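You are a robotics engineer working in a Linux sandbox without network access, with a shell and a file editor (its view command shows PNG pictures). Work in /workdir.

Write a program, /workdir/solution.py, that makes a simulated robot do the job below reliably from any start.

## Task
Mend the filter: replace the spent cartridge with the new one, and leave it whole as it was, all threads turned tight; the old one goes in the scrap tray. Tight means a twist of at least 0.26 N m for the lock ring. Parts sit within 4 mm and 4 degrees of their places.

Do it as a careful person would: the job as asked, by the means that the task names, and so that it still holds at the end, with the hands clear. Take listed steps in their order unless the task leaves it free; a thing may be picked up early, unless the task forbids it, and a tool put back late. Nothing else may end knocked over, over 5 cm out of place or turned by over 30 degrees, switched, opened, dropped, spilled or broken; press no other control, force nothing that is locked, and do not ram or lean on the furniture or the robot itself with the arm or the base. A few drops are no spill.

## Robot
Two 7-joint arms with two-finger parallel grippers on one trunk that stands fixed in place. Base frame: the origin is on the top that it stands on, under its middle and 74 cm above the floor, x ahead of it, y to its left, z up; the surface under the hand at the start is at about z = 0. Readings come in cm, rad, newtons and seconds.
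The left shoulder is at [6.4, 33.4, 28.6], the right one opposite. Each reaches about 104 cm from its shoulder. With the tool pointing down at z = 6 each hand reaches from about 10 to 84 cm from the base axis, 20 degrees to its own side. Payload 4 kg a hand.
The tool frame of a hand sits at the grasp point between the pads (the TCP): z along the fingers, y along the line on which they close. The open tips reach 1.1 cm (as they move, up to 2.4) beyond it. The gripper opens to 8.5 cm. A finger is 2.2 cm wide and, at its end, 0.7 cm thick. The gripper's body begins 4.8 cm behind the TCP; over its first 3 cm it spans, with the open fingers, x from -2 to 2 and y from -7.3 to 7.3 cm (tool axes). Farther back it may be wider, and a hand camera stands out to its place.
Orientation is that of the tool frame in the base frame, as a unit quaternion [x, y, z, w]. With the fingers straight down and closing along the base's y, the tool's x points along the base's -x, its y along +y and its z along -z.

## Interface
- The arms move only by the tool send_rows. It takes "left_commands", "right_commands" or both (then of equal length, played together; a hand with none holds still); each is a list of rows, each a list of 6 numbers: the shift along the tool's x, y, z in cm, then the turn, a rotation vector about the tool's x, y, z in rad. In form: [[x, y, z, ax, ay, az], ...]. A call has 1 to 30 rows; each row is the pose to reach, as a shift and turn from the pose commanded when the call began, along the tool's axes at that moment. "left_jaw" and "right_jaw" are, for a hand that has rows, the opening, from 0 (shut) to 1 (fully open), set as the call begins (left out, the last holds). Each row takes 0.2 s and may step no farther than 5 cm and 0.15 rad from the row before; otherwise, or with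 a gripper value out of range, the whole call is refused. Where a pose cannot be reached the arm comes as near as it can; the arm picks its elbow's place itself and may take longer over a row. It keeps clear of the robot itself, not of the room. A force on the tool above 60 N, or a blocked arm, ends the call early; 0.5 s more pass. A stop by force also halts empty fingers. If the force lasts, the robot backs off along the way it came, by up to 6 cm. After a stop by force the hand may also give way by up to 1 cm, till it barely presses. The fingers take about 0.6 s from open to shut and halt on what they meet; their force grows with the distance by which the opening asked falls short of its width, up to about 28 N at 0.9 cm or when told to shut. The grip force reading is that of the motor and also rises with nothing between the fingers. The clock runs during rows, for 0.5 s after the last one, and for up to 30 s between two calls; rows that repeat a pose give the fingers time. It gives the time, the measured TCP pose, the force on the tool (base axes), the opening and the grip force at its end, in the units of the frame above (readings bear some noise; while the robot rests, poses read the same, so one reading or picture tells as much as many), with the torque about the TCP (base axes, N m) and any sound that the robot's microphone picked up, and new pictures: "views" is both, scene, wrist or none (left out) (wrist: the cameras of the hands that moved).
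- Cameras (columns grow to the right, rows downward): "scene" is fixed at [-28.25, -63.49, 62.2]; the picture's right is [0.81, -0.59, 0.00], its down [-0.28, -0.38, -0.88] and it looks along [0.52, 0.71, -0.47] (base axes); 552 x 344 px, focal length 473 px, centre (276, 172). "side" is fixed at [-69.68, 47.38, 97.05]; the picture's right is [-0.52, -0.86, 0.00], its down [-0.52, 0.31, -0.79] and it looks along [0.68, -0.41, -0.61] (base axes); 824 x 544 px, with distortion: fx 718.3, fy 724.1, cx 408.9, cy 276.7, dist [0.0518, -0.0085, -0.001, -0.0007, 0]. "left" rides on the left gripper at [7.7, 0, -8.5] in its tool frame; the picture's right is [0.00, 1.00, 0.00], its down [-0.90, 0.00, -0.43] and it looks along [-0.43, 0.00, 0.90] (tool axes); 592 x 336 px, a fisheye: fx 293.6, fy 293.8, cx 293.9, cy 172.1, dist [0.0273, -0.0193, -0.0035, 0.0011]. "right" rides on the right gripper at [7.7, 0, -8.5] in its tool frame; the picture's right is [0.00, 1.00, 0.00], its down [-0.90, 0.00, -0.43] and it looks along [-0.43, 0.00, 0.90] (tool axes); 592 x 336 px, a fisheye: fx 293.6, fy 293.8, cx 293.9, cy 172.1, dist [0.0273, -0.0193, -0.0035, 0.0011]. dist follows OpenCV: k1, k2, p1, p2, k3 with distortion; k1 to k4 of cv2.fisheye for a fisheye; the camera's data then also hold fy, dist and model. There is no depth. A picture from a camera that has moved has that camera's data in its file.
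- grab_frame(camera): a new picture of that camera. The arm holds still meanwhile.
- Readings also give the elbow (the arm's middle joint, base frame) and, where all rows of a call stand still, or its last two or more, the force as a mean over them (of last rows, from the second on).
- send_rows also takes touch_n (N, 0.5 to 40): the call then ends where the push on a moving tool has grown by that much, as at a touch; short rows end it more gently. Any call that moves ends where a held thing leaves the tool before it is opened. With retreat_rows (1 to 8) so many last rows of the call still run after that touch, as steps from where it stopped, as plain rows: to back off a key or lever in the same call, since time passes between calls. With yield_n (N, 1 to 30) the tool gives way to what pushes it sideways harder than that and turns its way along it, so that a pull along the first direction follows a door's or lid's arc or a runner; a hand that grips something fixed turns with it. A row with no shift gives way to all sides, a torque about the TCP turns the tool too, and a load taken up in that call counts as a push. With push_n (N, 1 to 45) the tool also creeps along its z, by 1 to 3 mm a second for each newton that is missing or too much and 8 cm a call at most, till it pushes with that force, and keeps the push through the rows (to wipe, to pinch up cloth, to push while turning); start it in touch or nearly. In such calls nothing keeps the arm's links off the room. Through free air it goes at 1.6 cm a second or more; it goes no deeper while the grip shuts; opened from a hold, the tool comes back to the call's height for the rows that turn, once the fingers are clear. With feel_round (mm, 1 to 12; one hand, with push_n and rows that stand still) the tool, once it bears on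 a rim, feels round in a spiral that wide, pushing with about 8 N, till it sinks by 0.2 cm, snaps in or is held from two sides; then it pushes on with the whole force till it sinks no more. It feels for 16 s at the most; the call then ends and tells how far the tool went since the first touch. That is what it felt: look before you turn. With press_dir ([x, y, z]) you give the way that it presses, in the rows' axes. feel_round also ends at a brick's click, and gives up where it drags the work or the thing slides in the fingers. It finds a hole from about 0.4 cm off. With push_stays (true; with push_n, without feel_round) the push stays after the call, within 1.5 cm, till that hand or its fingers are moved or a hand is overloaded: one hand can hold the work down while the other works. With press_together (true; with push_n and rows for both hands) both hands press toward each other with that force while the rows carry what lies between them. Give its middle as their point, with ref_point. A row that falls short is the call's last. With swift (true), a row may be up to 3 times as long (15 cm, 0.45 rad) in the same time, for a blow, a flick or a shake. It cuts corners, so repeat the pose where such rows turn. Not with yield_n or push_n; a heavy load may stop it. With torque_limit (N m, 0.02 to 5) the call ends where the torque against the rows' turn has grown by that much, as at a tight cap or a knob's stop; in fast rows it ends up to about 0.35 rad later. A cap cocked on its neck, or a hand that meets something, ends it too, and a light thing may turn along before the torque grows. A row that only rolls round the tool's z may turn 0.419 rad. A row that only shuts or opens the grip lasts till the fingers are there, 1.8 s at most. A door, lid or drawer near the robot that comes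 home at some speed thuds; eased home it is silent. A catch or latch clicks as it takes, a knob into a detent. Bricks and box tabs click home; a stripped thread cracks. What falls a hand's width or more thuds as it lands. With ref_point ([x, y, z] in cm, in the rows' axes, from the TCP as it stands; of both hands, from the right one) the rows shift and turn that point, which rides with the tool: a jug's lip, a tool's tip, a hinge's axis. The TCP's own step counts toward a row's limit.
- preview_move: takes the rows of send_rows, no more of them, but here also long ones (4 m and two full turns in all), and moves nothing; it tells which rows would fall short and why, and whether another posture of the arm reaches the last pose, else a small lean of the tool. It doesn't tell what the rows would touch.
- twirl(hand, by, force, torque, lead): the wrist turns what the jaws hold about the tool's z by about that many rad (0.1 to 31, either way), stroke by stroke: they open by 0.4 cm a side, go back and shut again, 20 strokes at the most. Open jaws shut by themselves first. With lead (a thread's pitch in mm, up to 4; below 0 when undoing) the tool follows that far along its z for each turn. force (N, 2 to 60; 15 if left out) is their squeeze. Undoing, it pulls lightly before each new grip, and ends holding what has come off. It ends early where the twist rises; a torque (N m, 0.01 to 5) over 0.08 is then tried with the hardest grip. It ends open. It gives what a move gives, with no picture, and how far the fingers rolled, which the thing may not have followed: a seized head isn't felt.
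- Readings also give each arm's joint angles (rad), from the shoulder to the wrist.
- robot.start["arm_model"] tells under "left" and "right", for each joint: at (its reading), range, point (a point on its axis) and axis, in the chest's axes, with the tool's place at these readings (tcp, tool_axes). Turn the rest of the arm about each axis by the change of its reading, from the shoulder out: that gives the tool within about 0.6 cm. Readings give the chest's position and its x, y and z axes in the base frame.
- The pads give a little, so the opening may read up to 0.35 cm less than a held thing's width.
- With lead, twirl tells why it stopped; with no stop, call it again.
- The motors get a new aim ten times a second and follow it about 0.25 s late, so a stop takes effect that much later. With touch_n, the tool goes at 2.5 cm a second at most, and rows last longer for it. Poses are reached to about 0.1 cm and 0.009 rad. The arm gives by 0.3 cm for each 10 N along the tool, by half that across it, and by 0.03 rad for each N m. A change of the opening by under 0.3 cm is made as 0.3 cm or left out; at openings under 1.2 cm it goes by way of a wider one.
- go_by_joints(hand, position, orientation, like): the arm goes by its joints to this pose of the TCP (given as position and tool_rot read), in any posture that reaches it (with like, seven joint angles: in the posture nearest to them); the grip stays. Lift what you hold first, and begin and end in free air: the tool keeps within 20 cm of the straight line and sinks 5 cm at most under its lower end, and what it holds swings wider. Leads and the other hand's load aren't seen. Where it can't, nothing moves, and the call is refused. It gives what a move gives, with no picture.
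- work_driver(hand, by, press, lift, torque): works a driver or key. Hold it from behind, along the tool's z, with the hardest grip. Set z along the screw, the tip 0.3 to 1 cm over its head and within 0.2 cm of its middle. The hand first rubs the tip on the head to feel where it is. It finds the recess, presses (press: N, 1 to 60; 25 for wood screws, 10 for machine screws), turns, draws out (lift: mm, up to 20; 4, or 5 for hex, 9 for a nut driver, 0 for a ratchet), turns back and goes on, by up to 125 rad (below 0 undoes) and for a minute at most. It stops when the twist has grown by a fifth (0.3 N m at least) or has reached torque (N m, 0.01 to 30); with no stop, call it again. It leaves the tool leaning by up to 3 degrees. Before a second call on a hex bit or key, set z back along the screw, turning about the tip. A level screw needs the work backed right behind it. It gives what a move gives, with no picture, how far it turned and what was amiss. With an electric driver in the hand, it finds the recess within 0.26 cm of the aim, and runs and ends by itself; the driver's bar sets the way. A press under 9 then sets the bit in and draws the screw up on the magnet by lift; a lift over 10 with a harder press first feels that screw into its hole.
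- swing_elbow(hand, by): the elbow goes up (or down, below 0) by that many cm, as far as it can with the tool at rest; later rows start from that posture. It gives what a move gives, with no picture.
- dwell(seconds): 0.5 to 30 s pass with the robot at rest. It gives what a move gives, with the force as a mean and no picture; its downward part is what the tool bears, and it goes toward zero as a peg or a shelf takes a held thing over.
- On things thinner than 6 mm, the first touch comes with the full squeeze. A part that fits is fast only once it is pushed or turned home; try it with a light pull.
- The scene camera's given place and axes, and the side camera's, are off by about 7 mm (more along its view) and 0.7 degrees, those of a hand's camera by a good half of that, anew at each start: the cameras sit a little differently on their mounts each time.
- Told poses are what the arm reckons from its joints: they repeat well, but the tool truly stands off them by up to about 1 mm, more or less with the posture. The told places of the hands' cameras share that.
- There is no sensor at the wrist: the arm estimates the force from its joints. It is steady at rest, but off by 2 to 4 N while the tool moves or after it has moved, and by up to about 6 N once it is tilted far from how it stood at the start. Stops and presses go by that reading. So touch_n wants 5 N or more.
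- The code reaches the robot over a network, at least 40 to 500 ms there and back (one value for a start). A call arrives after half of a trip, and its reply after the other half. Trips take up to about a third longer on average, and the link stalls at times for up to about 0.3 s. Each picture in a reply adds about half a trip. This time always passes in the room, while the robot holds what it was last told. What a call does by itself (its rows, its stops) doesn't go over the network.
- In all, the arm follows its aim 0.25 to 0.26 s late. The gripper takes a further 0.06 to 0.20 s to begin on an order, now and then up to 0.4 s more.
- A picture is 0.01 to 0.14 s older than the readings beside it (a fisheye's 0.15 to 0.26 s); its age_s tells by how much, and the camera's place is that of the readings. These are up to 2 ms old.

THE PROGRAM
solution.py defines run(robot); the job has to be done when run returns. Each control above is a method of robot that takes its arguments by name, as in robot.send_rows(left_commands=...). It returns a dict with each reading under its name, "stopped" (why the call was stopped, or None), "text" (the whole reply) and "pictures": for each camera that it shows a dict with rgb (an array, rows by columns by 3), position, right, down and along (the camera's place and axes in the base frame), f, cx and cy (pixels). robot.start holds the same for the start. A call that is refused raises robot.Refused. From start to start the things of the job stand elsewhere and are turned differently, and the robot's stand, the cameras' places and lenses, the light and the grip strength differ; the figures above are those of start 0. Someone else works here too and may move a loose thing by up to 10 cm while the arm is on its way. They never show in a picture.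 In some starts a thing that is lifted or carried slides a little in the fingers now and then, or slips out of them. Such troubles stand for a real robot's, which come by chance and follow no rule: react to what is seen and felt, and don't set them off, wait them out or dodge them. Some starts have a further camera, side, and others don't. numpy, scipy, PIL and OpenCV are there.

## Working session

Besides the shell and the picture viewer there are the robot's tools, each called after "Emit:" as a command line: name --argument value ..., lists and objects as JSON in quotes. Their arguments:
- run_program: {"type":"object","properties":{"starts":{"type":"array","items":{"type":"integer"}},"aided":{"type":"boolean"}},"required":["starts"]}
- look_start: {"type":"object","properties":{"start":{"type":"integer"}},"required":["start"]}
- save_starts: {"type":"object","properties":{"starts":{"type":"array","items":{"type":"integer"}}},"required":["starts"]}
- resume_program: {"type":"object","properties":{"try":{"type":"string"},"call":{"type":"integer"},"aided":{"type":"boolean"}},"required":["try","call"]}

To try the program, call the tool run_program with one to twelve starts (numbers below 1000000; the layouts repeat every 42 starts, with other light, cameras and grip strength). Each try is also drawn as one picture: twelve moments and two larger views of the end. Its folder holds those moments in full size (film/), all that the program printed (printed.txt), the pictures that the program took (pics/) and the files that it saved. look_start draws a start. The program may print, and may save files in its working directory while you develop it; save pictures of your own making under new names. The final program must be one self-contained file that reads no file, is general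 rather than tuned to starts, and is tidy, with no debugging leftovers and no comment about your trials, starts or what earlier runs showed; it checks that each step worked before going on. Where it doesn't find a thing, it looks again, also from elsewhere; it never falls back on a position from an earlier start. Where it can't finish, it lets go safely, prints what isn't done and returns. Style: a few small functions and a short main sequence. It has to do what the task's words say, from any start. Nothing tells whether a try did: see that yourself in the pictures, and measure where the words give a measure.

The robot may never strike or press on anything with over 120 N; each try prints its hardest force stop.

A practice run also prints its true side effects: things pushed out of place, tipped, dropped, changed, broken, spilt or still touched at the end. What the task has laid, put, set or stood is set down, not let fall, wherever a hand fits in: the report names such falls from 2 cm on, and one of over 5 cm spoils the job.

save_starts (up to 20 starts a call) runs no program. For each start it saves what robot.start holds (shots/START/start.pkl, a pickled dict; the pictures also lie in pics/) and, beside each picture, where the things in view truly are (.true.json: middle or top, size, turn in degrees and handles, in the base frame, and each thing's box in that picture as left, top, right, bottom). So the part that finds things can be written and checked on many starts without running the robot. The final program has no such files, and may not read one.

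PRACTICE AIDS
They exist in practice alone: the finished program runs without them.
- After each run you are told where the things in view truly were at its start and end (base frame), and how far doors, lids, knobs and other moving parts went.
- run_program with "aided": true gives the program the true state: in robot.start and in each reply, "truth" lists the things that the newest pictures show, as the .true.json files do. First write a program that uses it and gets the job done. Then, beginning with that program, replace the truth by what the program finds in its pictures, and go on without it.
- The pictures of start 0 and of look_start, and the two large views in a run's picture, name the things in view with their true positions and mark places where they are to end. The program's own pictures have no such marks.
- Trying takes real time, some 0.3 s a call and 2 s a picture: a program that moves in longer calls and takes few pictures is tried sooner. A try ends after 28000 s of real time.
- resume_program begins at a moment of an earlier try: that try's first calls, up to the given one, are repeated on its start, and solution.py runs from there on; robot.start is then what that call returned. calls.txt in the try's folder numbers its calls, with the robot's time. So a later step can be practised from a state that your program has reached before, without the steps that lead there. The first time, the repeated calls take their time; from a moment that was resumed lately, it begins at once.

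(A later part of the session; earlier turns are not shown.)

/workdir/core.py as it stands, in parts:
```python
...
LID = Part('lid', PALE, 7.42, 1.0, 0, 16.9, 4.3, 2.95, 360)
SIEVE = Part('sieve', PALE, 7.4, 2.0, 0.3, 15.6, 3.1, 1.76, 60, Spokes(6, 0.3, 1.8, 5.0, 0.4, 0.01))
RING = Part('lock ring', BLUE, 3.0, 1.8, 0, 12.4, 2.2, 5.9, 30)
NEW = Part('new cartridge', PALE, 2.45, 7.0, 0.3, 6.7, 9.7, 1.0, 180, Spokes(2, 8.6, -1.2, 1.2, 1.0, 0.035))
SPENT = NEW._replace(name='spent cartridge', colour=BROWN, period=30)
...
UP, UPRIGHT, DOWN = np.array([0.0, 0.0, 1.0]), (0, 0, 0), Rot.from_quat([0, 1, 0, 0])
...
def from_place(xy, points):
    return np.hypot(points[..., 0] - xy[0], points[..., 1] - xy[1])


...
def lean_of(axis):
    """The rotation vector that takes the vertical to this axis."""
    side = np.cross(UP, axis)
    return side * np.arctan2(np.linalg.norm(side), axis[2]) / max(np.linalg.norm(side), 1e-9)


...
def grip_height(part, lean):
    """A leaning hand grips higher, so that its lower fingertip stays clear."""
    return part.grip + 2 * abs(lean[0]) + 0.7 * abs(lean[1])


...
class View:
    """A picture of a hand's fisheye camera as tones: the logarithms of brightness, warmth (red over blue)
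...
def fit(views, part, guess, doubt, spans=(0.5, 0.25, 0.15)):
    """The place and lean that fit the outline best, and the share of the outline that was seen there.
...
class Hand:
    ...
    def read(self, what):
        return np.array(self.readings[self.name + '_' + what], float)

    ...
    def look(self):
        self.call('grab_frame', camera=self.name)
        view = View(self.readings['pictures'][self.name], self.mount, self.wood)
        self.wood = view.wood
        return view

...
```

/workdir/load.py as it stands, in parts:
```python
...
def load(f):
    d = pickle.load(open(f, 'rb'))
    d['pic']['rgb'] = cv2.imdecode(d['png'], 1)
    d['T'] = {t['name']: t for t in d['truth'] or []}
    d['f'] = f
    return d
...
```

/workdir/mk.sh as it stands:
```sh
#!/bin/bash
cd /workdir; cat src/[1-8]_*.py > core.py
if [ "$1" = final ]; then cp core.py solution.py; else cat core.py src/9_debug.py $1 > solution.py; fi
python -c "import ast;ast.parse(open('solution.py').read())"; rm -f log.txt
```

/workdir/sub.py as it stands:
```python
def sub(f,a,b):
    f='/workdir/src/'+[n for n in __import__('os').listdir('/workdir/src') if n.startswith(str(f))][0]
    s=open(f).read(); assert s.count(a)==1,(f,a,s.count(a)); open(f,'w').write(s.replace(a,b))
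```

```bash
cd /workdir; cat runs/063_start5/log.txt | cut -c1-170 | sed 's/stopped in row.*force on the tool changed.*/touch/' | head -40
```

```text
 387.2   v001 new-lying [ 2.43 -9.69  0.  ] tilt 0 turn 200 err [0.13 0.11 0.  ] tilt 85 yaw 109.0 
 400.4 NOWAY new cartridge aside 180
 429.0   v002 new-lying [ 2.43 -9.89  0.  ] tilt 0 turn 200 err [ 0.13 -0.09  0.  ] tilt 85 yaw 109.0 
 454.0 NOWAY new cartridge aside 181
 478.4   v003 new-lying [ 2.23 -9.69  0.  ] tilt 0 turn 200 err [-0.07  0.11  0.  ] tilt 85 yaw 109.0 
 495.1 NOWAY new cartridge aside 180
 523.8   v004 new-lying [ 2.43 -9.89  0.  ] tilt 0 turn 200 err [ 0.13 -0.09  0.  ] tilt 85 yaw 109.0 
 540.3 NOWAY new cartridge aside 180
 562.5   v005 new-lying [ 2.63 -9.69  0.  ] tilt 0 turn 200 err [0.33 0.11 0.  ] tilt 85 yaw 109.0 
 571.5 NOWAY new cartridge aside 180
 595.9   v006 new-lying [ 2.43 -9.69  0.  ] tilt 0 turn 200 err [0.13 0.11 0.  ] tilt 85 yaw 109.0 
 609.0 NOWAY new cartridge aside 180
 638.0   v007 new-lying [ 2.43 -9.89  0.  ] tilt 0 turn 200 err [ 0.13 -0.09  0.  ] tilt 85 yaw 109.0 
 654.6 NOWAY new cartridge aside 180
 676.9   v008 new-lying [ 2.43 -9.69  0.  ] tilt 0 turn 200 err [0.13 0.11 0.  ] tilt 85 yaw 109.0 
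 685.8 NOWAY new cartridge aside 180
 710.4   v009 new-lying [ 2.43 -9.69  0.  ] tilt 0 turn 200 err [0.13 0.11 0.  ] tilt 85 yaw 109.0 
```

```bash
cd /workdir; ./mk.sh; tail -5 solution.py
```

```text
def _i(self, robot):
    _init(self, robot)
    key = int(re.findall(r'start(\d+)', os.getcwd())[-1]) if re.findall(r'start(\d+)', os.getcwd()) else None
    DROPS.extend(PLANS.get(key, PLANS.get('all', [])))
Scene.__init__ = _i
```

Emit:
run_program --starts '[95,96,97,99,100,101,102,103,104,105,112,119]' --aided true

```text
start 95: the program ran to its end; ended at 856 s after 296 calls; force stops 0; side effects: none; picture: runs/064_start95/film.png
truly, at the start (base frame, cm): new cartridge middle [12.8, -10.3, 4.3], turned 25.0 degrees; grit sieve middle [16.5, 3.0, 16.6], turned -90.0 degrees; filter lid middle [16.5, 3.0, 18.9], turned -90.0 degrees; spent cartridge middle [16.5, 3.0, 11.0], turned -90.0 degrees; scrap top [16.5, 19.5, 0.4], turned -90.0 degrees; leaflet middle [42.4, 3.8, 13.3], turned -90.0 degrees; water filter middle [15.0, 3.0, 8.6], turned -90.0 degrees; leaflet middle [47.8, 57.0, 13.3], turned -90.0 degrees; strainer basket middle [25.0, 44.5, 3.7], turned -90.0 degrees
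truly, at the end (base frame, cm): new cartridge middle [16.4, 3.2, 11.0], turned 86.0 degrees; grit sieve middle [16.5, 3.3, 16.6], turned -90.0 degrees; filter lid middle [16.4, 3.2, 18.9], turned -90.0 degrees; spent cartridge middle [16.8, 19.4, 4.7], turned -118.0 degrees; scrap top [16.5, 19.5, 0.4], turned -90.0 degrees; juice bottle middle [31.5, -46.5, 6.4], turned -90.0 degrees; leaflet middle [47.8, 57.0, 13.3], turned -90.0 degrees; juice bottle middle [31.5, -55.0, 6.4], turned -90.0 degrees; juice bottle middle [23.5, -46.5, 6.4], turned -90.0 degrees; juice bottle middle [23.5, -55.0, 6.4], turned -90.0 degrees; pusher middle [28.0, 56.0, 4.5], turned -90.0 degrees; strainer basket middle [25.0, 44.5, 3.7], turned -90.0 degrees; juice bottle middle [15.5, -46.5, 6.4], turned -90.0 degrees; juice bottle middle [15.5, -55.0, 6.4], turned -90.0 degrees
The filter is mended.

start 96: the program ran to its end; ended at 761 s after 311 calls; force stops 0; side effects: none; picture: runs/064_start96/film.png
truly, at the start (base frame, cm): new cartridge middle [14.0, -15.2, 4.3], turned -133.0 degrees; grit sieve middle [16.5, 3.0, 16.6], turned -90.0 degrees; filter lid middle [16.5, 3.0, 18.9], turned -90.0 degrees; scrap top [16.5, 19.5, 0.4], turned -90.0 degrees; leaflet middle [44.0, -1.0, 13.3], turned -94.0 degrees; water filter middle [15.0, 3.0, 8.6], turned -90.0 degrees; scrap tray middle [16.5, 19.5, 1.3], turned -90.0 degrees; strainer basket middle [25.0, 44.5, 3.7], turned -90.0 degrees
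truly, at the end (base frame, cm): new cartridge middle [16.4, 3.0, 11.0], turned 87.0 degrees; grit sieve middle [16.6, 3.1, 16.6], turned -91.0 degrees; filter lid middle [16.5, 3.0, 18.9], turned -90.0 degrees; spent cartridge middle [16.5, 19.6, 4.7], turned 149.0 degrees; scrap top [16.5, 19.5, 0.4], turned -90.0 degrees; juice bottle middle [31.5, -46.5, 6.4], turned -90.0 degrees; leaflet middle [47.8, 57.0, 13.3], turned -90.0 degrees; juice bottle middle [31.5, -55.0, 6.4], turned -90.0 degrees; juice bottle middle [23.5, -46.5, 6.4], turned -90.0 degrees; juice bottle middle [23.5, -55.0, 6.4], turned -90.0 degrees; pusher middle [28.0, 56.0, 4.5], turned -90.0 degrees; strainer basket middle [25.0, 44.5, 3.7], turned -90.0 degrees; juice bottle middle [15.5, -46.5, 6.4], turned -90.0 degrees; juice bottle middle [15.5, -55.0, 6.4], turned -90.0 degrees
Looking again: the new cartridge is not where it was
The filter is mended.

start 97: the program ran to its end; ended at 782 s after 308 calls; force stops 0; side effects: none; picture: runs/064_start97/film.png
truly, at the start (base frame, cm): new cartridge middle [11.1, -14.9, 4.3], turned -139.0 degrees; grit sieve middle [16.5, 3.0, 16.6], turned -90.0 degrees; filter lid middle [16.5, 3.0, 18.9], turned -90.0 degrees; scrap top [16.5, 19.5, 0.4], turned -90.0 degrees; leaflet middle [41.1, -2.8, 13.3], turned -96.0 degrees; water filter middle [15.0, 3.0, 8.6], turned -90.0 degrees; scrap tray middle [16.5, 19.5, 1.3], turned -90.0 degrees
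truly, at the end (base frame, cm): new cartridge middle [16.4, 3.0, 11.0], turned -96.0 degrees; grit sieve middle [16.4, 3.0, 16.6], turned -92.0 degrees; filter lid middle [16.4, 3.0, 18.9], turned -90.0 degrees; spent cartridge middle [16.4, 19.4, 4.7], turned -119.0 degrees; scrap top [16.5, 19.5, 0.4], turned -90.0 degrees; juice bottle middle [31.5, -46.5, 6.4], turned -90.0 degrees; leaflet middle [47.9, 57.0, 13.3], turned -90.0 degrees; juice bottle middle [31.5, -55.0, 6.4], turned -90.0 degrees; juice bottle middle [23.5, -46.5, 6.4], turned -90.0 degrees; juice bottle middle [23.5, -55.0, 6.4], turned -90.0 degrees; pusher middle [28.0, 56.0, 4.5], turned -90.0 degrees; strainer basket middle [25.0, 44.5, 3.7], turned -90.0 degrees; juice bottle middle [15.5, -46.5, 6.4], turned -90.0 degrees; juice bottle middle [15.5, -55.0, 6.4], turned -90.0 degrees
Looking again: the lid is not where it was
The filter is mended.

start 99: the program ran to its end; ended at 719 s after 283 calls; force stops 0; side effects: none; picture: runs/064_start99/film.png
truly, at the start (base frame, cm): new cartridge middle [17.1, -11.2, 4.3], turned -73.0 degrees; grit sieve middle [16.5, 3.0, 16.6], turned -90.0 degrees; filter lid middle [16.5, 3.0, 18.9], turned -90.0 degrees; scrap top [16.5, 19.5, 0.4], turned -90.0 degrees; leaflet middle [47.4, 3.0, 13.3], turned -92.0 degrees; water filter middle [15.0, 3.0, 8.6], turned -90.0 degrees; strainer basket middle [25.0, 44.5, 3.7], turned -90.0 degrees; scrap tray middle [16.5, 19.5, 1.3], turned -90.0 degrees; leaflet middle [47.9, 57.0, 13.3], turned -90.0 degrees
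truly, at the end (base frame, cm): new cartridge middle [16.4, 3.0, 11.0], turned -92.0 degrees; grit sieve middle [16.5, 3.0, 16.6], turned -90.0 degrees; filter lid middle [16.5, 3.0, 18.9], turned -93.0 degrees; spent cartridge middle [16.5, 19.4, 4.7], turned 150.0 degrees; scrap top [16.5, 19.5, 0.4], turned -90.0 degrees; juice bottle middle [31.5, -46.5, 6.4], turned -90.0 degrees; leaflet middle [47.9, 57.0, 13.3], turned -90.0 degrees; juice bottle middle [31.5, -55.0, 6.4], turned -90.0 degrees; juice bottle middle [23.5, -46.5, 6.4], turned -90.0 degrees; juice bottle middle [23.5, -55.0, 6.4], turned -90.0 degrees; pusher middle [28.0, 56.0, 4.5], turned -90.0 degrees; strainer basket middle [25.0, 44.5, 3.7], turned -90.0 degrees; juice bottle middle [15.5, -46.5, 6.4], turned -90.0 degrees; juice bottle middle [15.5, -55.0, 6.4], turned -90.0 degrees
The filter is mended.

start 100: the program ran to its end; ended at 792 s after 325 calls; force stops 0; side effects: none; picture: runs/064_start100/film.png
truly, at the start (base frame, cm): new cartridge middle [23.1, -14.9, 4.3], turned -19.0 degrees; grit sieve middle [16.5, 3.0, 16.6], turned -90.0 degrees; filter lid middle [16.5, 3.0, 18.9], turned -90.0 degrees; scrap top [16.5, 19.5, 0.4], turned -90.0 degrees; leaflet middle [40.0, -15.2, 13.3], turned -94.0 degrees; leaflet middle [47.9, 57.0, 13.3], turned -90.0 degrees; strainer basket middle [25.0, 44.5, 3.7], turned -90.0 degrees; water filter middle [15.0, 3.0, 8.6], turned -90.0 degrees; pusher middle [28.0, 56.0, 4.5], turned -90.0 degrees
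truly, at the end (base frame, cm): new cartridge middle [16.5, 3.1, 11.0], turned 88.0 degrees; grit sieve middle [16.4, 3.1, 16.6], turned -91.0 degrees; filter lid middle [16.5, 3.1, 18.9], turned -94.0 degrees; spent cartridge middle [16.3, 19.5, 4.7], turned 150.0 degrees; scrap top [16.5, 19.5, 0.4], turned -90.0 degrees; juice bottle middle [31.5, -46.5, 6.4], turned -90.0 degrees; leaflet middle [47.9, 57.0, 13.3], turned -90.0 degrees; juice bottle middle [31.5, -55.0, 6.4], turned -90.0 degrees; juice bottle middle [23.5, -46.5, 6.4], turned -90.0 degrees; juice bottle middle [23.5, -55.0, 6.4], turned -90.0 degrees; pusher middle [28.0, 56.0, 4.5], turned -90.0 degrees; strainer basket middle [25.0, 44.5, 3.7], turned -90.0 degrees; juice bottle middle [15.5, -46.5, 6.4], turned -90.0 degrees; juice bottle middle [15.5, -55.0, 6.4], turned -90.0 degrees
Looking again: the lid did not come down in its place
The filter is mended.

start 101: the program ran to its end; ended at 767 s after 283 calls; force stops 0; side effects: none; picture: runs/064_start101/film.png
truly, at the start (base frame, cm): new cartridge middle [11.9, -8.8, 4.3], turned 97.0 degrees; grit sieve middle [16.5, 3.0, 16.6], turned -90.0 degrees; filter lid middle [16.5, 3.0, 18.9], turned -90.0 degrees; scrap top [16.5, 19.5, 0.4], turned -90.0 degrees; leaflet middle [47.5, -7.7, 13.3], turned -89.0 degrees; leaflet middle [47.9, 57.0, 13.3], turned -90.0 degrees; strainer basket middle [25.0, 44.5, 3.7], turned -90.0 degrees; pusher middle [28.0, 56.0, 4.5], turned -90.0 degrees; water filter middle [15.0, 3.0, 8.6], turned -90.0 degrees
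truly, at the end (base frame, cm): new cartridge middle [16.4, 3.3, 11.0], turned 84.0 degrees; grit sieve middle [16.3, 3.3, 16.6], turned -91.0 degrees; filter lid middle [16.4, 3.5, 18.9], turned -90.0 degrees; lock ring middle [16.3, 3.3, 13.3], turned 67.0 degrees; spent cartridge middle [16.1, 19.7, 4.7], turned 150.0 degrees; scrap top [16.5, 19.5, 0.4], turned -90.0 degrees; juice bottle middle [31.5, -46.5, 6.4], turned -90.0 degrees; juice bottle middle [31.5, -55.0, 6.4], turned -90.0 degrees; leaflet middle [47.9, 57.0, 13.3], turned -90.0 degrees; juice bottle middle [23.5, -46.5, 6.4], turned -90.0 degrees; juice bottle middle [23.5, -55.0, 6.4], turned -90.0 degrees; pusher middle [28.0, 56.0, 4.5], turned -90.0 degrees; strainer basket middle [25.0, 44.5, 3.7], turned -90.0 degrees; juice bottle middle [15.5, -46.5, 6.4], turned -90.0 degrees; juice bottle middle [15.5, -55.0, 6.4], turned -90.0 degrees
The filter is mended.

start 102: the program ran to its end; ended at 837 s after 304 calls; force stops 0; side effects: none; picture: runs/064_start102/film.png
truly, at the start (base frame, cm): new cartridge middle [14.9, -11.9, 4.3], turned 58.0 degrees; grit sieve middle [16.5, 3.0, 16.6], turned -90.0 degrees; filter lid middle [16.5, 3.0, 18.9], turned -90.0 degrees; scrap top [16.5, 19.5, 0.4], turned -90.0 degrees; leaflet middle [46.2, -13.7, 13.3], turned -94.0 degrees; water filter middle [15.0, 3.0, 8.6], turned -90.0 degrees; scrap tray middle [16.5, 19.5, 1.3], turned -90.0 degrees
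truly, at the end (base frame, cm): new cartridge middle [16.5, 3.0, 11.0], turned 88.0 degrees; grit sieve middle [16.5, 3.1, 16.6], turned -90.0 degrees; filter lid middle [16.5, 3.1, 18.9], turned -90.0 degrees; spent cartridge middle [16.3, 19.4, 4.7], turned -119.0 degrees; scrap top [16.5, 19.5, 0.4], turned -90.0 degrees; juice bottle middle [31.5, -46.5, 6.4], turned -90.0 degrees; leaflet middle [47.9, 57.0, 13.3], turned -90.0 degrees; juice bottle middle [31.5, -55.0, 6.4], turned -90.0 degrees; juice bottle middle [23.5, -46.5, 6.4], turned -90.0 degrees; juice bottle middle [23.5, -55.0, 6.4], turned -90.0 degrees; pusher middle [28.0, 56.0, 4.5], turned -90.0 degrees; strainer basket middle [25.0, 44.5, 3.7], turned -90.0 degrees; juice bottle middle [15.5, -46.5, 6.4], turned -90.0 degrees; juice bottle middle [15.5, -55.0, 6.4], turned -90.0 degrees
The filter is mended.

start 103: the program ran to its end; ended at 800 s after 294 calls; force stops 0; side effects: none; picture: runs/064_start103/film.png
truly, at the start (base frame, cm): new cartridge middle [12.8, -10.9, 4.3], turned 117.0 degrees; grit sieve middle [16.5, 3.0, 16.6], turned -90.0 degrees; filter lid middle [16.5, 3.0, 18.9], turned -90.0 degrees; scrap top [16.5, 19.5, 0.4], turned -90.0 degrees; leaflet middle [47.2, -3.6, 13.3], turned -90.0 degrees; water filter middle [15.0, 3.0, 8.6], turned -90.0 degrees; scrap tray middle [16.5, 19.5, 1.3], turned -90.0 degrees; strainer basket middle [25.0, 44.5, 3.7], turned -90.0 degrees
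truly, at the end (base frame, cm): new cartridge middle [16.4, 3.1, 11.0], turned 87.0 degrees; grit sieve middle [16.3, 3.1, 16.6], turned -88.0 degrees; filter lid middle [16.4, 3.3, 18.9], turned -90.0 degrees; spent cartridge middle [16.7, 19.5, 4.7], turned -120.0 degrees; scrap top [16.5, 19.5, 0.4], turned -90.0 degrees; juice bottle middle [31.5, -46.5, 6.4], turned -90.0 degrees; leaflet middle [47.9, 57.0, 13.3], turned -90.0 degrees; juice bottle middle [31.5, -55.0, 6.4], turned -90.0 degrees; juice bottle middle [23.5, -46.5, 6.4], turned -90.0 degrees; juice bottle middle [23.5, -55.0, 6.4], turned -90.0 degrees; pusher middle [28.0, 56.0, 4.5], turned -90.0 degrees; strainer basket middle [25.0, 44.5, 3.7], turned -90.0 degrees; juice bottle middle [15.5, -46.5, 6.4], turned -90.0 degrees; juice bottle middle [15.5, -55.0, 6.4], turned -90.0 degrees
Looking again: the lock ring is not where it was
The filter is mended.

start 104: the program ran to its end; ended at 711 s after 286 calls; force stops 0; side effects: none; picture: runs/064_start104/film.png
truly, at the start (base frame, cm): new cartridge middle [22.1, -15.1, 4.3], turned -49.0 degrees; grit sieve middle [16.5, 3.0, 16.6], turned -90.0 degrees; filter lid middle [16.5, 3.0, 18.9], turned -90.0 degrees; scrap top [16.5, 19.5, 0.4], turned -90.0 degrees; leaflet middle [45.2, -9.2, 13.3], turned -90.0 degrees; water filter middle [15.0, 3.0, 8.6], turned -90.0 degrees
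truly, at the end (base frame, cm): new cartridge middle [16.4, 3.2, 11.0], turned -96.0 degrees; grit sieve middle [16.4, 3.1, 16.6], turned -87.0 degrees; filter lid middle [16.3, 3.3, 18.9], turned -91.0 degrees; spent cartridge middle [16.5, 19.5, 4.7], turned -120.0 degrees; scrap top [16.5, 19.5, 0.4], turned -90.0 degrees; juice bottle middle [31.5, -46.5, 6.4], turned -90.0 degrees; leaflet middle [47.9, 57.0, 13.3], turned -90.0 degrees; juice bottle middle [31.5, -55.0, 6.4], turned -90.0 degrees; juice bottle middle [23.5, -46.5, 6.4], turned -90.0 degrees; juice bottle middle [23.5, -55.0, 6.4], turned -90.0 degrees; pusher middle [28.0, 56.0, 4.5], turned -90.0 degrees; strainer basket middle [25.0, 44.5, 3.7], turned -90.0 degrees; juice bottle middle [15.5, -46.5, 6.4], turned -90.0 degrees; juice bottle middle [15.5, -55.0, 6.4], turned -90.0 degrees
The filter is mended.

start 105: the program ran to its end; ended at 842 s after 295 calls; force stops 0; side effects: none; picture: runs/064_start105/film.png
truly, at the start (base frame, cm): new cartridge middle [8.1, -9.7, 4.3], turned 45.0 degrees; grit sieve middle [16.5, 3.0, 16.6], turned -90.0 degrees; filter lid middle [16.5, 3.0, 18.9], turned -90.0 degrees; scrap top [16.5, 19.5, 0.4], turned -90.0 degrees; leaflet middle [46.2, -11.4, 13.3], turned -94.0 degrees; water filter middle [15.0, 3.0, 8.6], turned -90.0 degrees; leaflet middle [47.8, 57.0, 13.3], turned -90.0 degrees; strainer basket middle [25.0, 44.5, 3.7], turned -90.0 degrees; pusher middle [28.0, 56.0, 4.5], turned -90.0 degrees
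truly, at the end (base frame, cm): new cartridge middle [16.4, 3.0, 11.0], turned 88.0 degrees; grit sieve middle [16.6, 3.1, 16.6], turned -90.0 degrees; filter lid middle [16.6, 3.1, 18.9], turned -90.0 degrees; spent cartridge middle [16.4, 19.7, 4.7], turned 149.0 degrees; scrap top [16.5, 19.5, 0.4], turned -90.0 degrees; juice bottle middle [31.5, -46.5, 6.4], turned -90.0 degrees; juice bottle middle [31.5, -55.0, 6.4], turned -90.0 degrees; leaflet middle [47.8, 57.0, 13.3], turned -90.0 degrees; juice bottle middle [23.5, -46.5, 6.4], turned -90.0 degrees; juice bottle middle [23.5, -55.0, 6.4], turned -90.0 degrees; pusher middle [28.0, 56.0, 4.5], turned -90.0 degrees; strainer basket middle [25.0, 44.5, 3.7], turned -90.0 degrees; juice bottle middle [15.5, -46.5, 6.4], turned -90.0 degrees; juice bottle middle [15.5, -55.0, 6.4], turned -90.0 degrees
The filter is mended.

start 112: the program ran to its end; ended at 761 s after 299 calls; force stops 0; side effects: none; picture: runs/064_start112/film.png
truly, at the start (base frame, cm): new cartridge middle [1.0, -23.2, 4.3], turned 32.0 degrees; grit sieve middle [16.5, 3.0, 16.6], turned -90.0 degrees; filter lid middle [16.5, 3.0, 18.9], turned -90.0 degrees; scrap top [16.5, 19.5, 0.4], turned -90.0 degrees; leaflet middle [45.2, 4.1, 13.3], turned -92.0 degrees; water filter middle [15.0, 3.0, 8.6], turned -90.0 degrees; scrap tray middle [16.5, 19.5, 1.3], turned -90.0 degrees
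truly, at the end (base frame, cm): new cartridge middle [16.5, 3.0, 11.0], turned 86.0 degrees; grit sieve middle [16.5, 3.1, 16.6], turned -89.0 degrees; filter lid middle [16.6, 3.0, 18.9], turned -90.0 degrees; spent cartridge middle [16.6, 19.4, 4.7], turned 149.0 degrees; scrap top [16.5, 19.5, 0.4], turned -90.0 degrees; juice bottle middle [31.5, -46.5, 6.4], turned -90.0 degrees; leaflet middle [47.9, 57.0, 13.3], turned -90.0 degrees; juice bottle middle [31.5, -55.0, 6.4], turned -90.0 degrees; juice bottle middle [23.5, -46.5, 6.4], turned -90.0 degrees; juice bottle middle [23.5, -55.0, 6.4], turned -90.0 degrees; pusher middle [28.0, 56.0, 4.5], turned -90.0 degrees; strainer basket middle [25.0, 44.5, 3.7], turned -90.0 degrees; juice bottle middle [15.5, -46.5, 6.4], turned -90.0 degrees; juice bottle middle [15.5, -55.0, 6.4], turned -90.0 degrees
The filter is mended.

start 119: the program ran to its end; ended at 771 s after 296 calls; force stops 0; side effects: none; picture: runs/064_start119/film.png
truly, at the start (base frame, cm): new cartridge middle [0.6, -16.2, 4.3], turned -44.0 degrees; grit sieve middle [16.5, 3.0, 16.6], turned -90.0 degrees; filter lid middle [16.5, 3.0, 18.9], turned -90.0 degrees; scrap top [16.5, 19.5, 0.4], turned -90.0 degrees; leaflet middle [43.3, -0.2, 13.3], turned -88.0 degrees; leaflet middle [47.8, 57.0, 13.3], turned -90.0 degrees; water filter middle [15.0, 3.0, 8.6], turned -90.0 degrees; strainer basket middle [25.0, 44.5, 3.7], turned -90.0 degrees; pusher middle [28.0, 56.0, 4.5], turned -90.0 degrees
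truly, at the end (base frame, cm): new cartridge middle [16.5, 3.0, 11.0], turned -91.0 degrees; grit sieve middle [16.5, 3.0, 16.6], turned -91.0 degrees; filter lid middle [16.5, 3.0, 18.9], turned -91.0 degrees; spent cartridge middle [16.5, 19.4, 4.7], turned -120.0 degrees; scrap top [16.5, 19.5, 0.4], turned -90.0 degrees; juice bottle middle [31.5, -46.5, 6.4], turned -90.0 degrees; leaflet middle [47.8, 57.0, 13.3], turned -90.0 degrees; juice bottle middle [31.5, -55.0, 6.4], turned -90.0 degrees; juice bottle middle [23.5, -46.5, 6.4], turned -90.0 degrees; juice bottle middle [23.5, -55.0, 6.4], turned -90.0 degrees; pusher middle [28.0, 56.0, 4.5], turned -90.0 degrees; strainer basket middle [25.0, 44.5, 3.7], turned -90.0 degrees; juice bottle middle [15.5, -46.5, 6.4], turned -90.0 degrees; juice bottle middle [15.5, -55.0, 6.4], turned -90.0 degrees
The filter is mended.
```

```bash
cd /workdir; cp -r src src_ctx8b; python sm.py 064 | grep -v TWISTS | grep -v " r[0-9].* | " | cut -c1-200; grep -h TWISTS runs/064*/log.txt | awk '{printf "%s ", $3}'; echo; grep -B12 -A12 -m1 "LETGO" runs/064_start100/log.txt | cut -c1-150
```

```text
== 064_start100  784.9
    446.9 hang new used [ 0. 0. -0.44] true [ 0.04 -0.04 -0.47] 0
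    494.6 hang loc used [0. 0. 0.29] true [-0.02 -0.04 0.21] 0
   ring/body [(0, -90), (3, -90), (-12, -91)]
== 064_start101  757.6
   ring/body [(0, -90), (-5, -90), (-19, -94)]
== 064_start102  827.4
   ring/body [(0, -90), (26, -90), (14, -91)]
== 064_start103  791.0
   ring/body [(0, -90), (-43, -90), (-51, -92)]
== 064_start104  703.0
    643.5 hang sie used [ 0. 0. -0.51] true [ 0.12 0.04 -0.52] 0
   ring/body [(0, -90), (-6, -90), (-20, -95)]
== 064_start105  832.9
   ring/body [(0, -90), (-19, -90), (-32, -91)]
== 064_start112  753.7
    254.4 hang loc used [-0.35 0.26 0.35] true [-0.06 0. -0.06] 0
   ring/body [(0, -90), (-10, -90), (-20, -91)]
== 064_start119  763.6
   ring/body [(0, -90), (-6, -90), (-18, -91)]
== 064_start95  846.6
   ring/body [(0, -90), (-25, -90), (-38, -94)]
== 064_start96  753.1
    330.5 hang spe used [ 0. 0. -0.48] true [-0.1 0.07 -0.48] 1
   ring/body [(0, -90), (-7, -90), (-18, -91)]
== 064_start97  774.2
   ring/body [(0, -90), (-8, -92), (-21, -93)]
== 064_start99  711.7
   ring/body [(0, -90), (-8, -90), (-19, -92)]
0.54 0.70 0.69 0.65 0.99 0.61 0.56 0.51 0.94 0.72 1.11 0.70 0.66 0.62 0.72 0.67 0.54 0.65 0.60 0.53 0.71 0.71 0.83 0.49 0.69 0.58 0.51 0.72 0.67 0.56 0.80 
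  22.3   v006 lid [16.4   3.05 16.9 ] tilt 0 turn 0 err [-0.1   0.05  0.  ] tilt 0 yaw -90.0 
  52.1   v012 lid [16.58  3.03 16.9 ] tilt 0 turn 0 err [0.08 0.03 0.  ] tilt 0 yaw -90.0 
  52.1   v012 new [ 22.76 -14.79   0.  ] tilt 0 turn 161 err [-0.34  0.11  0.  ] tilt 0 yaw -19.0 
  67.9 WAY lid aside right yaw -15 -15 pitch 0 w 2.95 goal [34. 17.  0.] room 4.0 previews 1
  69.2   v013 lid [16.42  3.03 16.9 ] tilt 0 turn 0 err [-0.08  0.03  0.  ] tilt 0 yaw -90.0 
  72.5   v014 lid [16.4   3.03 16.9 ] tilt 0 turn 0 err [-0.1   0.03  0.  ] tilt 0 yaw -90.0 
  75.3   v015 lid [16.4   3.04 16.9 ] tilt 0 turn 0 err [-0.1   0.04  0.  ] tilt 0 yaw -90.0 
  85.9   hang lid used [0. 0. 0.] true [ 0.08  0.01 -1.68] 1
  98.0   stop send_rows right [34.08 17.08  5.98] w 2.83 stopped in row 6 (right hand): the force on the tool changed by as much as was asked; the  
 103.4   hang lid used [0. 0. 0.] true [ 0.12 -0.03 -1.68] 0
 108.6   stop send_rows right [16.39  3.03 22.91] w 2.83 stopped in row 6 (right hand): the force on the tool changed by as much as was asked; the  
 108.6   LETGO right [16.39  3.03 22.91] w 2.83 force 24.8
 109.7   stop send_rows right [16.39  3.04 22.91] w 2.83 stopped in row 2 (right hand): the force on the tool changed by as much as was asked; the  
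 117.4   v018 lid [16.37  3.02 16.9 ] tilt 0 turn 0 err [-0.13  0.02  0.  ] tilt 0 yaw -94.0 
 126.1 WAY lid aside left yaw 15 15 pitch 0 w 2.95 goal [ 10. -14.   0.] room 3.7 previews 1
 127.3   v019 lid [16.56  3.04 16.9 ] tilt 0 turn 0 err [0.06 0.04 0.  ] tilt 0 yaw -94.0 
 130.6   v020 lid [16.55  3.03 16.9 ] tilt 0 turn 0 err [0.05 0.03 0.  ] tilt 0 yaw -94.0 
 133.4   v021 lid [16.54  3.06 16.9 ] tilt 0 turn 0 err [0.04 0.06 0.  ] tilt 0 yaw -94.0 
 143.9   hang lid used [0. 0. 0.] true [-0.1   0.02  0.09] 0
 156.7   stop send_rows left [  9.94 -14.07   4.25] w 2.96 stopped in row 10 (left hand): the force on the tool changed by as much as was asked; the  
 161.5   v023 lid [  9.94 -14.05   0.  ] tilt 0 turn 0 err [0.04 0.05 0.  ] tilt 0 yaw -94.0 
 170.2   v024 sie [16.55  3.04 15.6 ] tilt 0 turn 29 err [ 0.05  0.04 -0.  ] tilt 0 yaw -90.0 
 182.2 WAY sieve aside right yaw -45 -45 pitch 0 w 1.76 goal [-1. 16.  0.] room 1.7 previews 1
 183.7   v025 sie [16.4   3.02 15.6 ] tilt 0 turn 31 err [-0.1   0.02 -0.  ] tilt 0 yaw -90.0 
```

```bash
cd /workdir; cat load.py; cat > hg3.py <<'E'
from load import *; from core import *
np.set_printoptions(precision=2,suppress=True)
P={'loc':(RING,'lock ring',0.9),'lid':(LID,'filter lid',2.0),'sie':(SIEVE,'grit sieve',1.0),'new':(NEW,'new cartridge',4.3),'spe':(SPENT,'spent cartridge',4.3)}
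import collections; S=collections.defaultdict(list)
for f in sorted(glob.glob('runs/064*/v*hang*.pkl')+glob.glob('runs/048*/v*hang*.pkl')+glob.glob('runs/041*/v*hang*.pkl')):
    d=load(f); k=f[-7:-4]; part,name,half=P[k]; T={t['name']:t for t in d['truth']}
    if name not in T or T[name]['tilt']>30: continue
    v=View(d['pic'],d['mount'],d['wood']); lean=lean_of(-Rot.from_quat(d['q']).apply(UP)); pitch=np.linalg.norm(lean)
    exp=d['p']-UP*(part.grip+0.7*pitch); true=np.array(T[name]['centre'])-UP*half-exp
    pose,share=fit([v],part,np.r_[exp,0,0],(0.1,0.1,0.6,0,0)); slid=pose[:3]-exp
    S[k].append(share)
    if np.abs(slid).max()>0.25 or np.abs(true).max()>0.25: print(f[5:-4],'share %.2f'%share,slid,true,'FALSE'*int(np.abs(slid-true).max()>0.25))
for k in S: print(k,np.percentile(S[k],[0,5,25,50,100]))
E
python hg3.py
```

```text
import pickle, glob, cv2, numpy as np
def load(f):
    d = pickle.load(open(f, 'rb'))
    d['pic']['rgb'] = cv2.imdecode(d['png'], 1)
    d['T'] = {t['name']: t for t in d['truth'] or []}
    d['f'] = f
    return d
def save(path, ims, cols):
    h = max(i.shape[0] for i in ims); w = max(i.shape[1] for i in ims)
    M = np.zeros(((len(ims) + cols - 1) // cols * h, cols * w, 3), np.uint8)
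    for k, i in enumerate(ims):
        i = np.nan_to_num(i).clip(0, 255).astype(np.uint8)
        if i.ndim == 2: i = np.dstack([i] * 3)
        M[k // cols * h:k // cols * h + i.shape[0], k % cols * w:k % cols * w + i.shape[1]] = i
    cv2.imwrite(path, M[..., ::-1])
041_start68/v038_right_hang_spe share 0.51 [-0.05  0.04 -0.38] [ 0.01  0.04 -0.34] 
041_start68/v044_left_hang_new share 0.54 [ 0.1   0.04 -0.31] [-0.01  0.16 -0.35] 
041_start68/v050_right_hang_loc share 0.72 [-0.    0.05  0.27] [ 0.1  -0.02  0.27] 
041_start69/v037_right_hang_spe share 0.53 [ 0.04  0.09 -0.56] [-0.13  0.08 -0.48] 
041_start73/v037_right_hang_spe share 0.54 [ 0.04  0.1  -0.5 ] [-0.08  0.06 -0.42] 
041_start73/v061_right_hang_sie share 0.67 [ 0.04  0.03 -0.56] [-0.03  0.05 -0.61] 
041_start73/v073_left_hang_lid share 0.88 [-0.04 -0.03 -0.7 ] [ 0.03  0.04 -0.67] 
041_start74/v028_left_hang_loc share 0.53 [-0.25  0.13  0.2 ] [-0.06 -0.01 -0.06] FALSE
041_start76/v062_left_hang_sie share 0.54 [-0.08 -0.01 -0.31] [-0.06 -0.08 -0.31] 
041_start78/v061_right_hang_sie share 0.73 [-0.    0.01 -0.5 ] [-0.03  0.06 -0.45] 
048_start86/v022_right_hang_sie share 0.63 [ 0.01 -0.08 -0.27] [-0.09  0.03 -0.21] 
048_start86/v028_left_hang_loc share 0.53 [ 0.4  -0.26  0.4 ] [-0.02  0.03 -0.07] FALSE
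048_start86/v048_left_hang_loc share 0.57 [ 0.27 -0.28  0.33] [ 0.02 -0.02 -0.07] FALSE
048_start87/v057_right_hang_loc share 0.59 [0.08 0.37 0.34] [ 0.07  0.15 -0.01] FALSE
048_start87/v080_right_hang_lid share 0.87 [-0.03 -0.06 -0.44] [ 0.01  0.15 -0.4 ] 
048_start88/v016_left_hang_lid share 0.86 [ 0.09  0.   -0.26] [ 0.09  0.   -0.3 ] 
048_start90/v028_right_hang_loc share 0.61 [-0.35  0.42  0.21] [-0.06  0.06 -0.11] FALSE
048_start90/v051_right_hang_new share 0.69 [ 0.04  0.07 -0.15] [ 0.14 -0.44 -0.2 ] FALSE
048_start90/v052_right_hang_new share 0.73 [ 0.02  0.08 -0.2 ] [-0.18 -0.51 -0.23] FALSE
048_start90/v058_left_hang_new share 0.51 [-0.02  0.14 -0.74] [-0.02  0.15 -1.06] FALSE
064_start100/v016_right_hang_lid share 0.32 [-0.03  0.12  0.18] [ 0.08  0.01 -1.68] FALSE
064_start100/v017_right_hang_lid share 0.23 [-0.01  0.11 -0.19] [ 0.12 -0.03 -1.68] FALSE
064_start100/v048_left_hang_new share 0.57 [ 0.11 -0.1  -0.43] [ 0.04 -0.04 -0.47] 
064_start100/v056_left_hang_loc share 0.82 [ 0.04 -0.03  0.29] [-0.02 -0.04  0.21] 
064_start104/v022_left_hang_sie share 0.54 [ 0.01 -0.06 -0.16] [ 0.18 -0.05 -0.26] 
064_start104/v063_left_hang_sie share 0.71 [ 0.   -0.08 -0.5 ] [ 0.12  0.04 -0.52] 
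064_start112/v028_right_hang_loc share 0.60 [-0.35  0.26  0.35] [-0.06  0.   -0.06] FALSE
064_start96/v037_right_hang_spe share 0.53 [-0.03  0.1  -0.48] [-0.1   0.07 -0.48] 
lid [0.23 0.75 0.82 0.83 0.89]
sie [0.51 0.54 0.59 0.62 0.73]
loc [0.5  0.54 0.73 0.82 0.96]
spe [0.42 0.46 0.5  0.51 0.54]
new [0.51 0.57 0.62 0.68 0.81]
```

```bash
cd /workdir; python - <<'E'
s=open('hg3.py').read()
s=s[:s.index("    pose,share=fit")]
s+='''    fits=[fit([v],part,np.r_[exp-UP*k,0,0],(0.1,0.1,0.6,0,0)) for k in (0,1.3)]
    pose,share=max(fits,key=lambda x:x[1]-0.1*abs(x[0][2]-exp[2])); slid=pose[:3]-exp
    used=slid[2]*(share>0.4 and from_place(exp,pose)<0.25 and abs(slid[2])>0.25)
    S[k].append(share)
    if abs(used-true[2])>0.22 or abs(true[2])>0.8: print(f[5:-4],'share %.2f'%share,slid,true,'used %.2f'%used)
for k in S: print(k,len(S[k]))
'''
open('hg4.py','w').write(s)
E
python hg4.py
```

```text
041_start69/v049_right_hang_loc share 0.84 [0.08 0.06 0.22] [ 0.03 -0.03  0.23] used 0.00
041_start74/v028_left_hang_loc share 0.66 [-0.13  0.06 -1.34] [-0.06 -0.01 -0.06] used -1.34
048_start90/v052_right_hang_new share 0.73 [ 0.02  0.08 -0.2 ] [-0.18 -0.51 -0.23] used -0.00
048_start90/v058_left_hang_new share 0.56 [ 0.    0.15 -0.99] [-0.02  0.15 -1.06] used -0.99
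064_start100/v016_right_hang_lid share 0.69 [-0.03  0.1  -1.71] [ 0.08  0.01 -1.68] used -1.71
064_start100/v017_right_hang_lid share 0.86 [-0.02 -0.02 -1.69] [ 0.12 -0.03 -1.68] used -1.69
064_start104/v022_left_hang_sie share 0.54 [ 0.01 -0.06 -0.16] [ 0.18 -0.05 -0.26] used -0.00
lid 73
sie 72
loc 83
spe 35
new 41
```

```bash
cd /workdir; python - <<'E'
from sub import sub
sub(6,'''    """The way from the held part's underside to the TCP; the part may have slid in the fingers."""
    usual = UP * grip_height(way.part, way.lean)
    expected = way.hand.position - usual
    pose, share = fit([way.hand.look()], way.part, np.r_[expected, 0, 0], (0.1, 0.1, 0.6, 0, 0))
    slid = (pose[:3] - expected) * (share > 0.4 and not way.part.lying)
    return usual - np.where(np.abs(slid) > 0.25, slid, 0)
''','''    """The way from the held part's underside to the TCP; the part may have slid down in the fingers."""
    usual = UP * grip_height(way.part, way.lean)
    expected = way.hand.position - usual
    pose, share = fit([way.hand.look()], way.part, np.r_[expected, 0, 0], (0.1, 0.1, 0.6, 0, 0))
    seen = share > 0.4 and from_place(expected, pose) < 0.25 and not way.part.lying
    return usual + UP * (expected[2] - pose[2]) * (seen and abs(expected[2] - pose[2]) > 0.25)
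''')
E
cat > x.py <<'E'
PLANS = {10: [('lock', False, 0, 0.6)], 11: [('lock', True, 4, 0.3)], 12: [('lock', False, 1, 0.3)], 13: [('lock', True, 3, 0.7)],
         15: [('new', True, 4, 0.3), ('sieve', True, 4, 0.1), ('lid', True, 3, 0.8)], 16: [('lid', False, 0, 0.7), ('sieve', False, 1, 0.3), ('spent', False, 0, 0.7)]}
E
./mk.sh x.py
```

```text
(no output)
```

Emit:
run_program --starts '[10,11,12,13,15,16]' --aided true

```text
start 10: the program ran to its end; ended at 750 s after 314 calls; force stops 0; side effects: none; picture: runs/065_start10/film.png
truly, at the start (base frame, cm): new cartridge middle [22.4, -17.8, 4.3], turned 60.0 degrees; grit sieve middle [21.5, 3.0, 16.6], turned -90.0 degrees; filter lid middle [21.5, 3.0, 18.9], turned -90.0 degrees; scrap top [21.5, 19.5, 0.4], turned -90.0 degrees; leaflet middle [48.9, -12.7, 13.3], turned -80.0 degrees; water filter middle [20.0, 3.0, 8.6], turned -90.0 degrees; scrap tray middle [21.5, 19.5, 1.3], turned -90.0 degrees; strainer basket middle [30.0, 44.5, 3.7], turned -90.0 degrees
truly, at the end (base frame, cm): new cartridge middle [21.5, 3.0, 11.0], turned 89.0 degrees; grit sieve middle [21.5, 3.1, 16.6], turned -92.0 degrees; filter lid middle [21.4, 3.0, 18.9], turned -89.0 degrees; spent cartridge middle [21.4, 19.3, 4.7], turned -89.0 degrees; scrap top [21.5, 19.5, 0.4], turned -90.0 degrees; juice bottle middle [36.5, -46.5, 6.4], turned -90.0 degrees; juice bottle middle [28.5, -46.5, 6.4], turned -90.0 degrees; juice bottle middle [36.5, -55.0, 6.4], turned -90.0 degrees; juice bottle middle [28.5, -55.0, 6.4], turned -90.0 degrees; juice bottle middle [20.5, -46.5, 6.4], turned -90.0 degrees; pusher middle [33.0, 56.0, 4.5], turned -90.0 degrees; strainer basket middle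 [30.0, 44.5, 3.7], turned -90.0 degrees; leaflet middle [52.9, 57.0, 13.3], turned -90.0 degrees; juice bottle middle [20.5, -55.0, 6.4], turned -90.0 degrees
Looking again: the held thing left the tool (emulated)
The filter is mended.

start 11: the program ran to its end; ended at 848 s after 346 calls; force stops 0; side effects: none; picture: runs/065_start11/film.png
truly, at the start (base frame, cm): new cartridge middle [12.8, -10.3, 4.3], turned 25.0 degrees; grit sieve middle [16.5, 3.0, 16.6], turned -90.0 degrees; filter lid middle [16.5, 3.0, 18.9], turned -90.0 degrees; scrap top [16.5, 19.5, 0.4], turned -90.0 degrees; leaflet middle [42.4, 3.8, 13.3], turned -90.0 degrees; water filter middle [15.0, 3.0, 8.6], turned -90.0 degrees
truly, at the end (base frame, cm): new cartridge middle [16.1, 1.9, 11.0], turned 91.0 degrees; grit sieve middle [16.2, 1.9, 16.6], turned -92.0 degrees; filter lid middle [16.2, 1.9, 18.9], turned -91.0 degrees; spent cartridge middle [16.5, 19.6, 4.7], turned 148.0 degrees; scrap top [16.5, 19.5, 0.4], turned -90.0 degrees; juice bottle middle [31.5, -46.5, 6.4], turned -90.0 degrees; juice bottle middle [31.5, -55.0, 6.4], turned -90.0 degrees; leaflet middle [47.9, 57.0, 13.3], turned -90.0 degrees; juice bottle middle [23.5, -46.5, 6.4], turned -90.0 degrees; juice bottle middle [23.5, -55.0, 6.4], turned -90.0 degrees; pusher middle [28.0, 56.0, 4.5], turned -90.0 degrees; strainer basket middle [25.0, 44.5, 3.7], turned -90.0 degrees; juice bottle middle [15.5, -46.5, 6.4], turned -90.0 degrees; juice bottle middle [15.5, -55.0, 6.4], turned -90.0 degrees
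Looking again: the lock ring did not come down in its place
Looking again: stopped in row 5 (right hand): the held thing left the tool; the commanded pose is now the measured one
The filter is mended.

start 12: the program ran to its end; ended at 771 s after 314 calls; force stops 0; side effects: none; picture: runs/065_start12/film.png
truly, at the start (base frame, cm): new cartridge middle [14.0, -15.2, 4.3], turned -133.0 degrees; grit sieve middle [16.5, 3.0, 16.6], turned -90.0 degrees; filter lid middle [16.5, 3.0, 18.9], turned -90.0 degrees; scrap top [16.5, 19.5, 0.4], turned -90.0 degrees; leaflet middle [44.0, -1.0, 13.3], turned -94.0 degrees; water filter middle [15.0, 3.0, 8.6], turned -90.0 degrees
truly, at the end (base frame, cm): new cartridge middle [16.5, 3.1, 11.0], turned 86.0 degrees; grit sieve middle [16.4, 3.1, 16.6], turned -89.0 degrees; filter lid middle [16.5, 3.1, 18.9], turned -90.0 degrees; spent cartridge middle [16.1, 19.8, 4.7], turned 149.0 degrees; scrap top [16.5, 19.5, 0.4], turned -90.0 degrees; juice bottle middle [31.5, -46.5, 6.4], turned -90.0 degrees; leaflet middle [47.9, 57.0, 13.3], turned -90.0 degrees; juice bottle middle [31.5, -55.0, 6.4], turned -90.0 degrees; juice bottle middle [23.5, -46.5, 6.4], turned -90.0 degrees; juice bottle middle [23.5, -55.0, 6.4], turned -90.0 degrees; pusher middle [28.0, 56.0, 4.5], turned -90.0 degrees; strainer basket middle [25.0, 44.5, 3.7], turned -90.0 degrees; juice bottle middle [15.5, -46.5, 6.4], turned -90.0 degrees; juice bottle middle [15.5, -55.0, 6.4], turned -90.0 degrees
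Looking again: the lock ring is not in the fingers
The filter is mended.

start 13: the program ran to its end; ended at 908 s after 338 calls; force stops 0; side effects: none; picture: runs/065_start13/film.png
truly, at the start (base frame, cm): new cartridge middle [11.1, -14.9, 4.3], turned -139.0 degrees; grit sieve middle [16.5, 3.0, 16.6], turned -90.0 degrees; filter lid middle [16.5, 3.0, 18.9], turned -90.0 degrees; scrap top [16.5, 19.5, 0.4], turned -90.0 degrees; leaflet middle [41.1, -2.8, 13.3], turned -96.0 degrees; water filter middle [15.0, 3.0, 8.6], turned -90.0 degrees; scrap tray middle [16.5, 19.5, 1.3], turned -90.0 degrees
truly, at the end (base frame, cm): new cartridge middle [16.4, 3.0, 11.0], turned 87.0 degrees; grit sieve middle [16.4, 3.1, 16.6], turned -90.0 degrees; filter lid middle [16.5, 3.1, 18.9], turned -90.0 degrees; spent cartridge middle [16.4, 19.5, 4.7], turned 151.0 degrees; scrap top [16.5, 19.5, 0.4], turned -90.0 degrees; juice bottle middle [31.5, -46.5, 6.4], turned -90.0 degrees; leaflet middle [47.9, 57.0, 13.3], turned -90.0 degrees; juice bottle middle [31.5, -55.0, 6.4], turned -90.0 degrees; juice bottle middle [23.5, -46.5, 6.4], turned -90.0 degrees; juice bottle middle [23.5, -55.0, 6.4], turned -90.0 degrees; pusher middle [28.0, 56.0, 4.5], turned -90.0 degrees; strainer basket middle [25.0, 44.5, 3.7], turned -90.0 degrees; juice bottle middle [15.5, -46.5, 6.4], turned -90.0 degrees; juice bottle middle [15.5, -55.0, 6.4], turned -90.0 degrees
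Looking again: the lock ring is not in the fingers
The filter is mended.

start 15: the program ran to its end; ended at 1712 s after 506 calls; force stops 0; side effects: none; picture: runs/065_start15/film.png
truly, at the start (base frame, cm): new cartridge middle [17.1, -11.2, 4.3], turned -73.0 degrees; grit sieve middle [16.5, 3.0, 16.6], turned -90.0 degrees; filter lid middle [16.5, 3.0, 18.9], turned -90.0 degrees; scrap top [16.5, 19.5, 0.4], turned -90.0 degrees; leaflet middle [47.4, 3.0, 13.3], turned -92.0 degrees; water filter middle [15.0, 3.0, 8.6], turned -90.0 degrees; leaflet middle [47.9, 57.0, 13.3], turned -90.0 degrees; strainer basket middle [25.0, 44.5, 3.7], turned -90.0 degrees
truly, at the end (base frame, cm): new cartridge middle [16.5, 3.0, 11.0], turned -95.0 degrees; grit sieve middle [16.6, 3.0, 16.6], turned -87.0 degrees; filter lid middle [16.4, 3.0, 18.9], turned -90.0 degrees; spent cartridge middle [16.3, 19.6, 4.7], turned 148.0 degrees; scrap top [16.5, 19.5, 0.4], turned -90.0 degrees; juice bottle middle [31.5, -46.5, 6.4], turned -90.0 degrees; juice bottle middle [31.5, -55.0, 6.4], turned -90.0 degrees; leaflet middle [47.9, 57.0, 13.3], turned -90.0 degrees; juice bottle middle [23.5, -46.5, 6.4], turned -90.0 degrees; juice bottle middle [23.5, -55.0, 6.4], turned -90.0 degrees; pusher middle [28.0, 56.0, 4.5], turned -90.0 degrees; strainer basket middle [25.0, 44.5, 3.7], turned -90.0 degrees; juice bottle middle [15.5, -46.5, 6.4], turned -90.0 degrees; juice bottle middle [15.5, -55.0, 6.4], turned -90.0 degrees
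Looking again: the new cartridge is not where it was
Looking again: the sieve is not in the fingers
Looking again: the lid is not in the fingers
Looking again: the place for the lid has moved
Looking again: the sieve was not found
The filter is mended.

start 16: the program ran to its end; ended at 885 s after 341 calls; force stops 0; side effects: none; picture: runs/065_start16/film.png
truly, at the start (base frame, cm): new cartridge middle [23.1, -14.9, 4.3], turned -19.0 degrees; grit sieve middle [16.5, 3.0, 16.6], turned -90.0 degrees; filter lid middle [16.5, 3.0, 18.9], turned -90.0 degrees; scrap top [16.5, 19.5, 0.4], turned -90.0 degrees; leaflet middle [40.0, -15.2, 13.3], turned -94.0 degrees; water filter middle [15.0, 3.0, 8.6], turned -90.0 degrees; scrap tray middle [16.5, 19.5, 1.3], turned -90.0 degrees; strainer basket middle [25.0, 44.5, 3.7], turned -90.0 degrees
truly, at the end (base frame, cm): new cartridge middle [16.3, 3.3, 11.0], turned -96.0 degrees; grit sieve middle [16.3, 3.2, 16.6], turned -89.0 degrees; filter lid middle [16.3, 3.4, 18.9], turned -91.0 degrees; spent cartridge middle [16.5, 19.6, 4.7], turned -118.0 degrees; scrap top [16.5, 19.5, 0.4], turned -90.0 degrees; juice bottle middle [31.5, -46.5, 6.4], turned -90.0 degrees; leaflet middle [47.9, 57.0, 13.3], turned -90.0 degrees; juice bottle middle [31.5, -55.0, 6.4], turned -90.0 degrees; juice bottle middle [23.5, -46.5, 6.4], turned -90.0 degrees; juice bottle middle [23.5, -55.0, 6.4], turned -90.0 degrees; pusher middle [28.0, 56.0, 4.5], turned -90.0 degrees; strainer basket middle [25.0, 44.5, 3.7], turned -90.0 degrees; juice bottle middle [15.5, -46.5, 6.4], turned -90.0 degrees; juice bottle middle [15.5, -55.0, 6.4], turned -90.0 degrees
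Looking again: the held thing left the tool (emulated)
Looking again: the sieve is not in the fingers
Looking again: the held thing left the tool (emulated)
The filter is mended.
```

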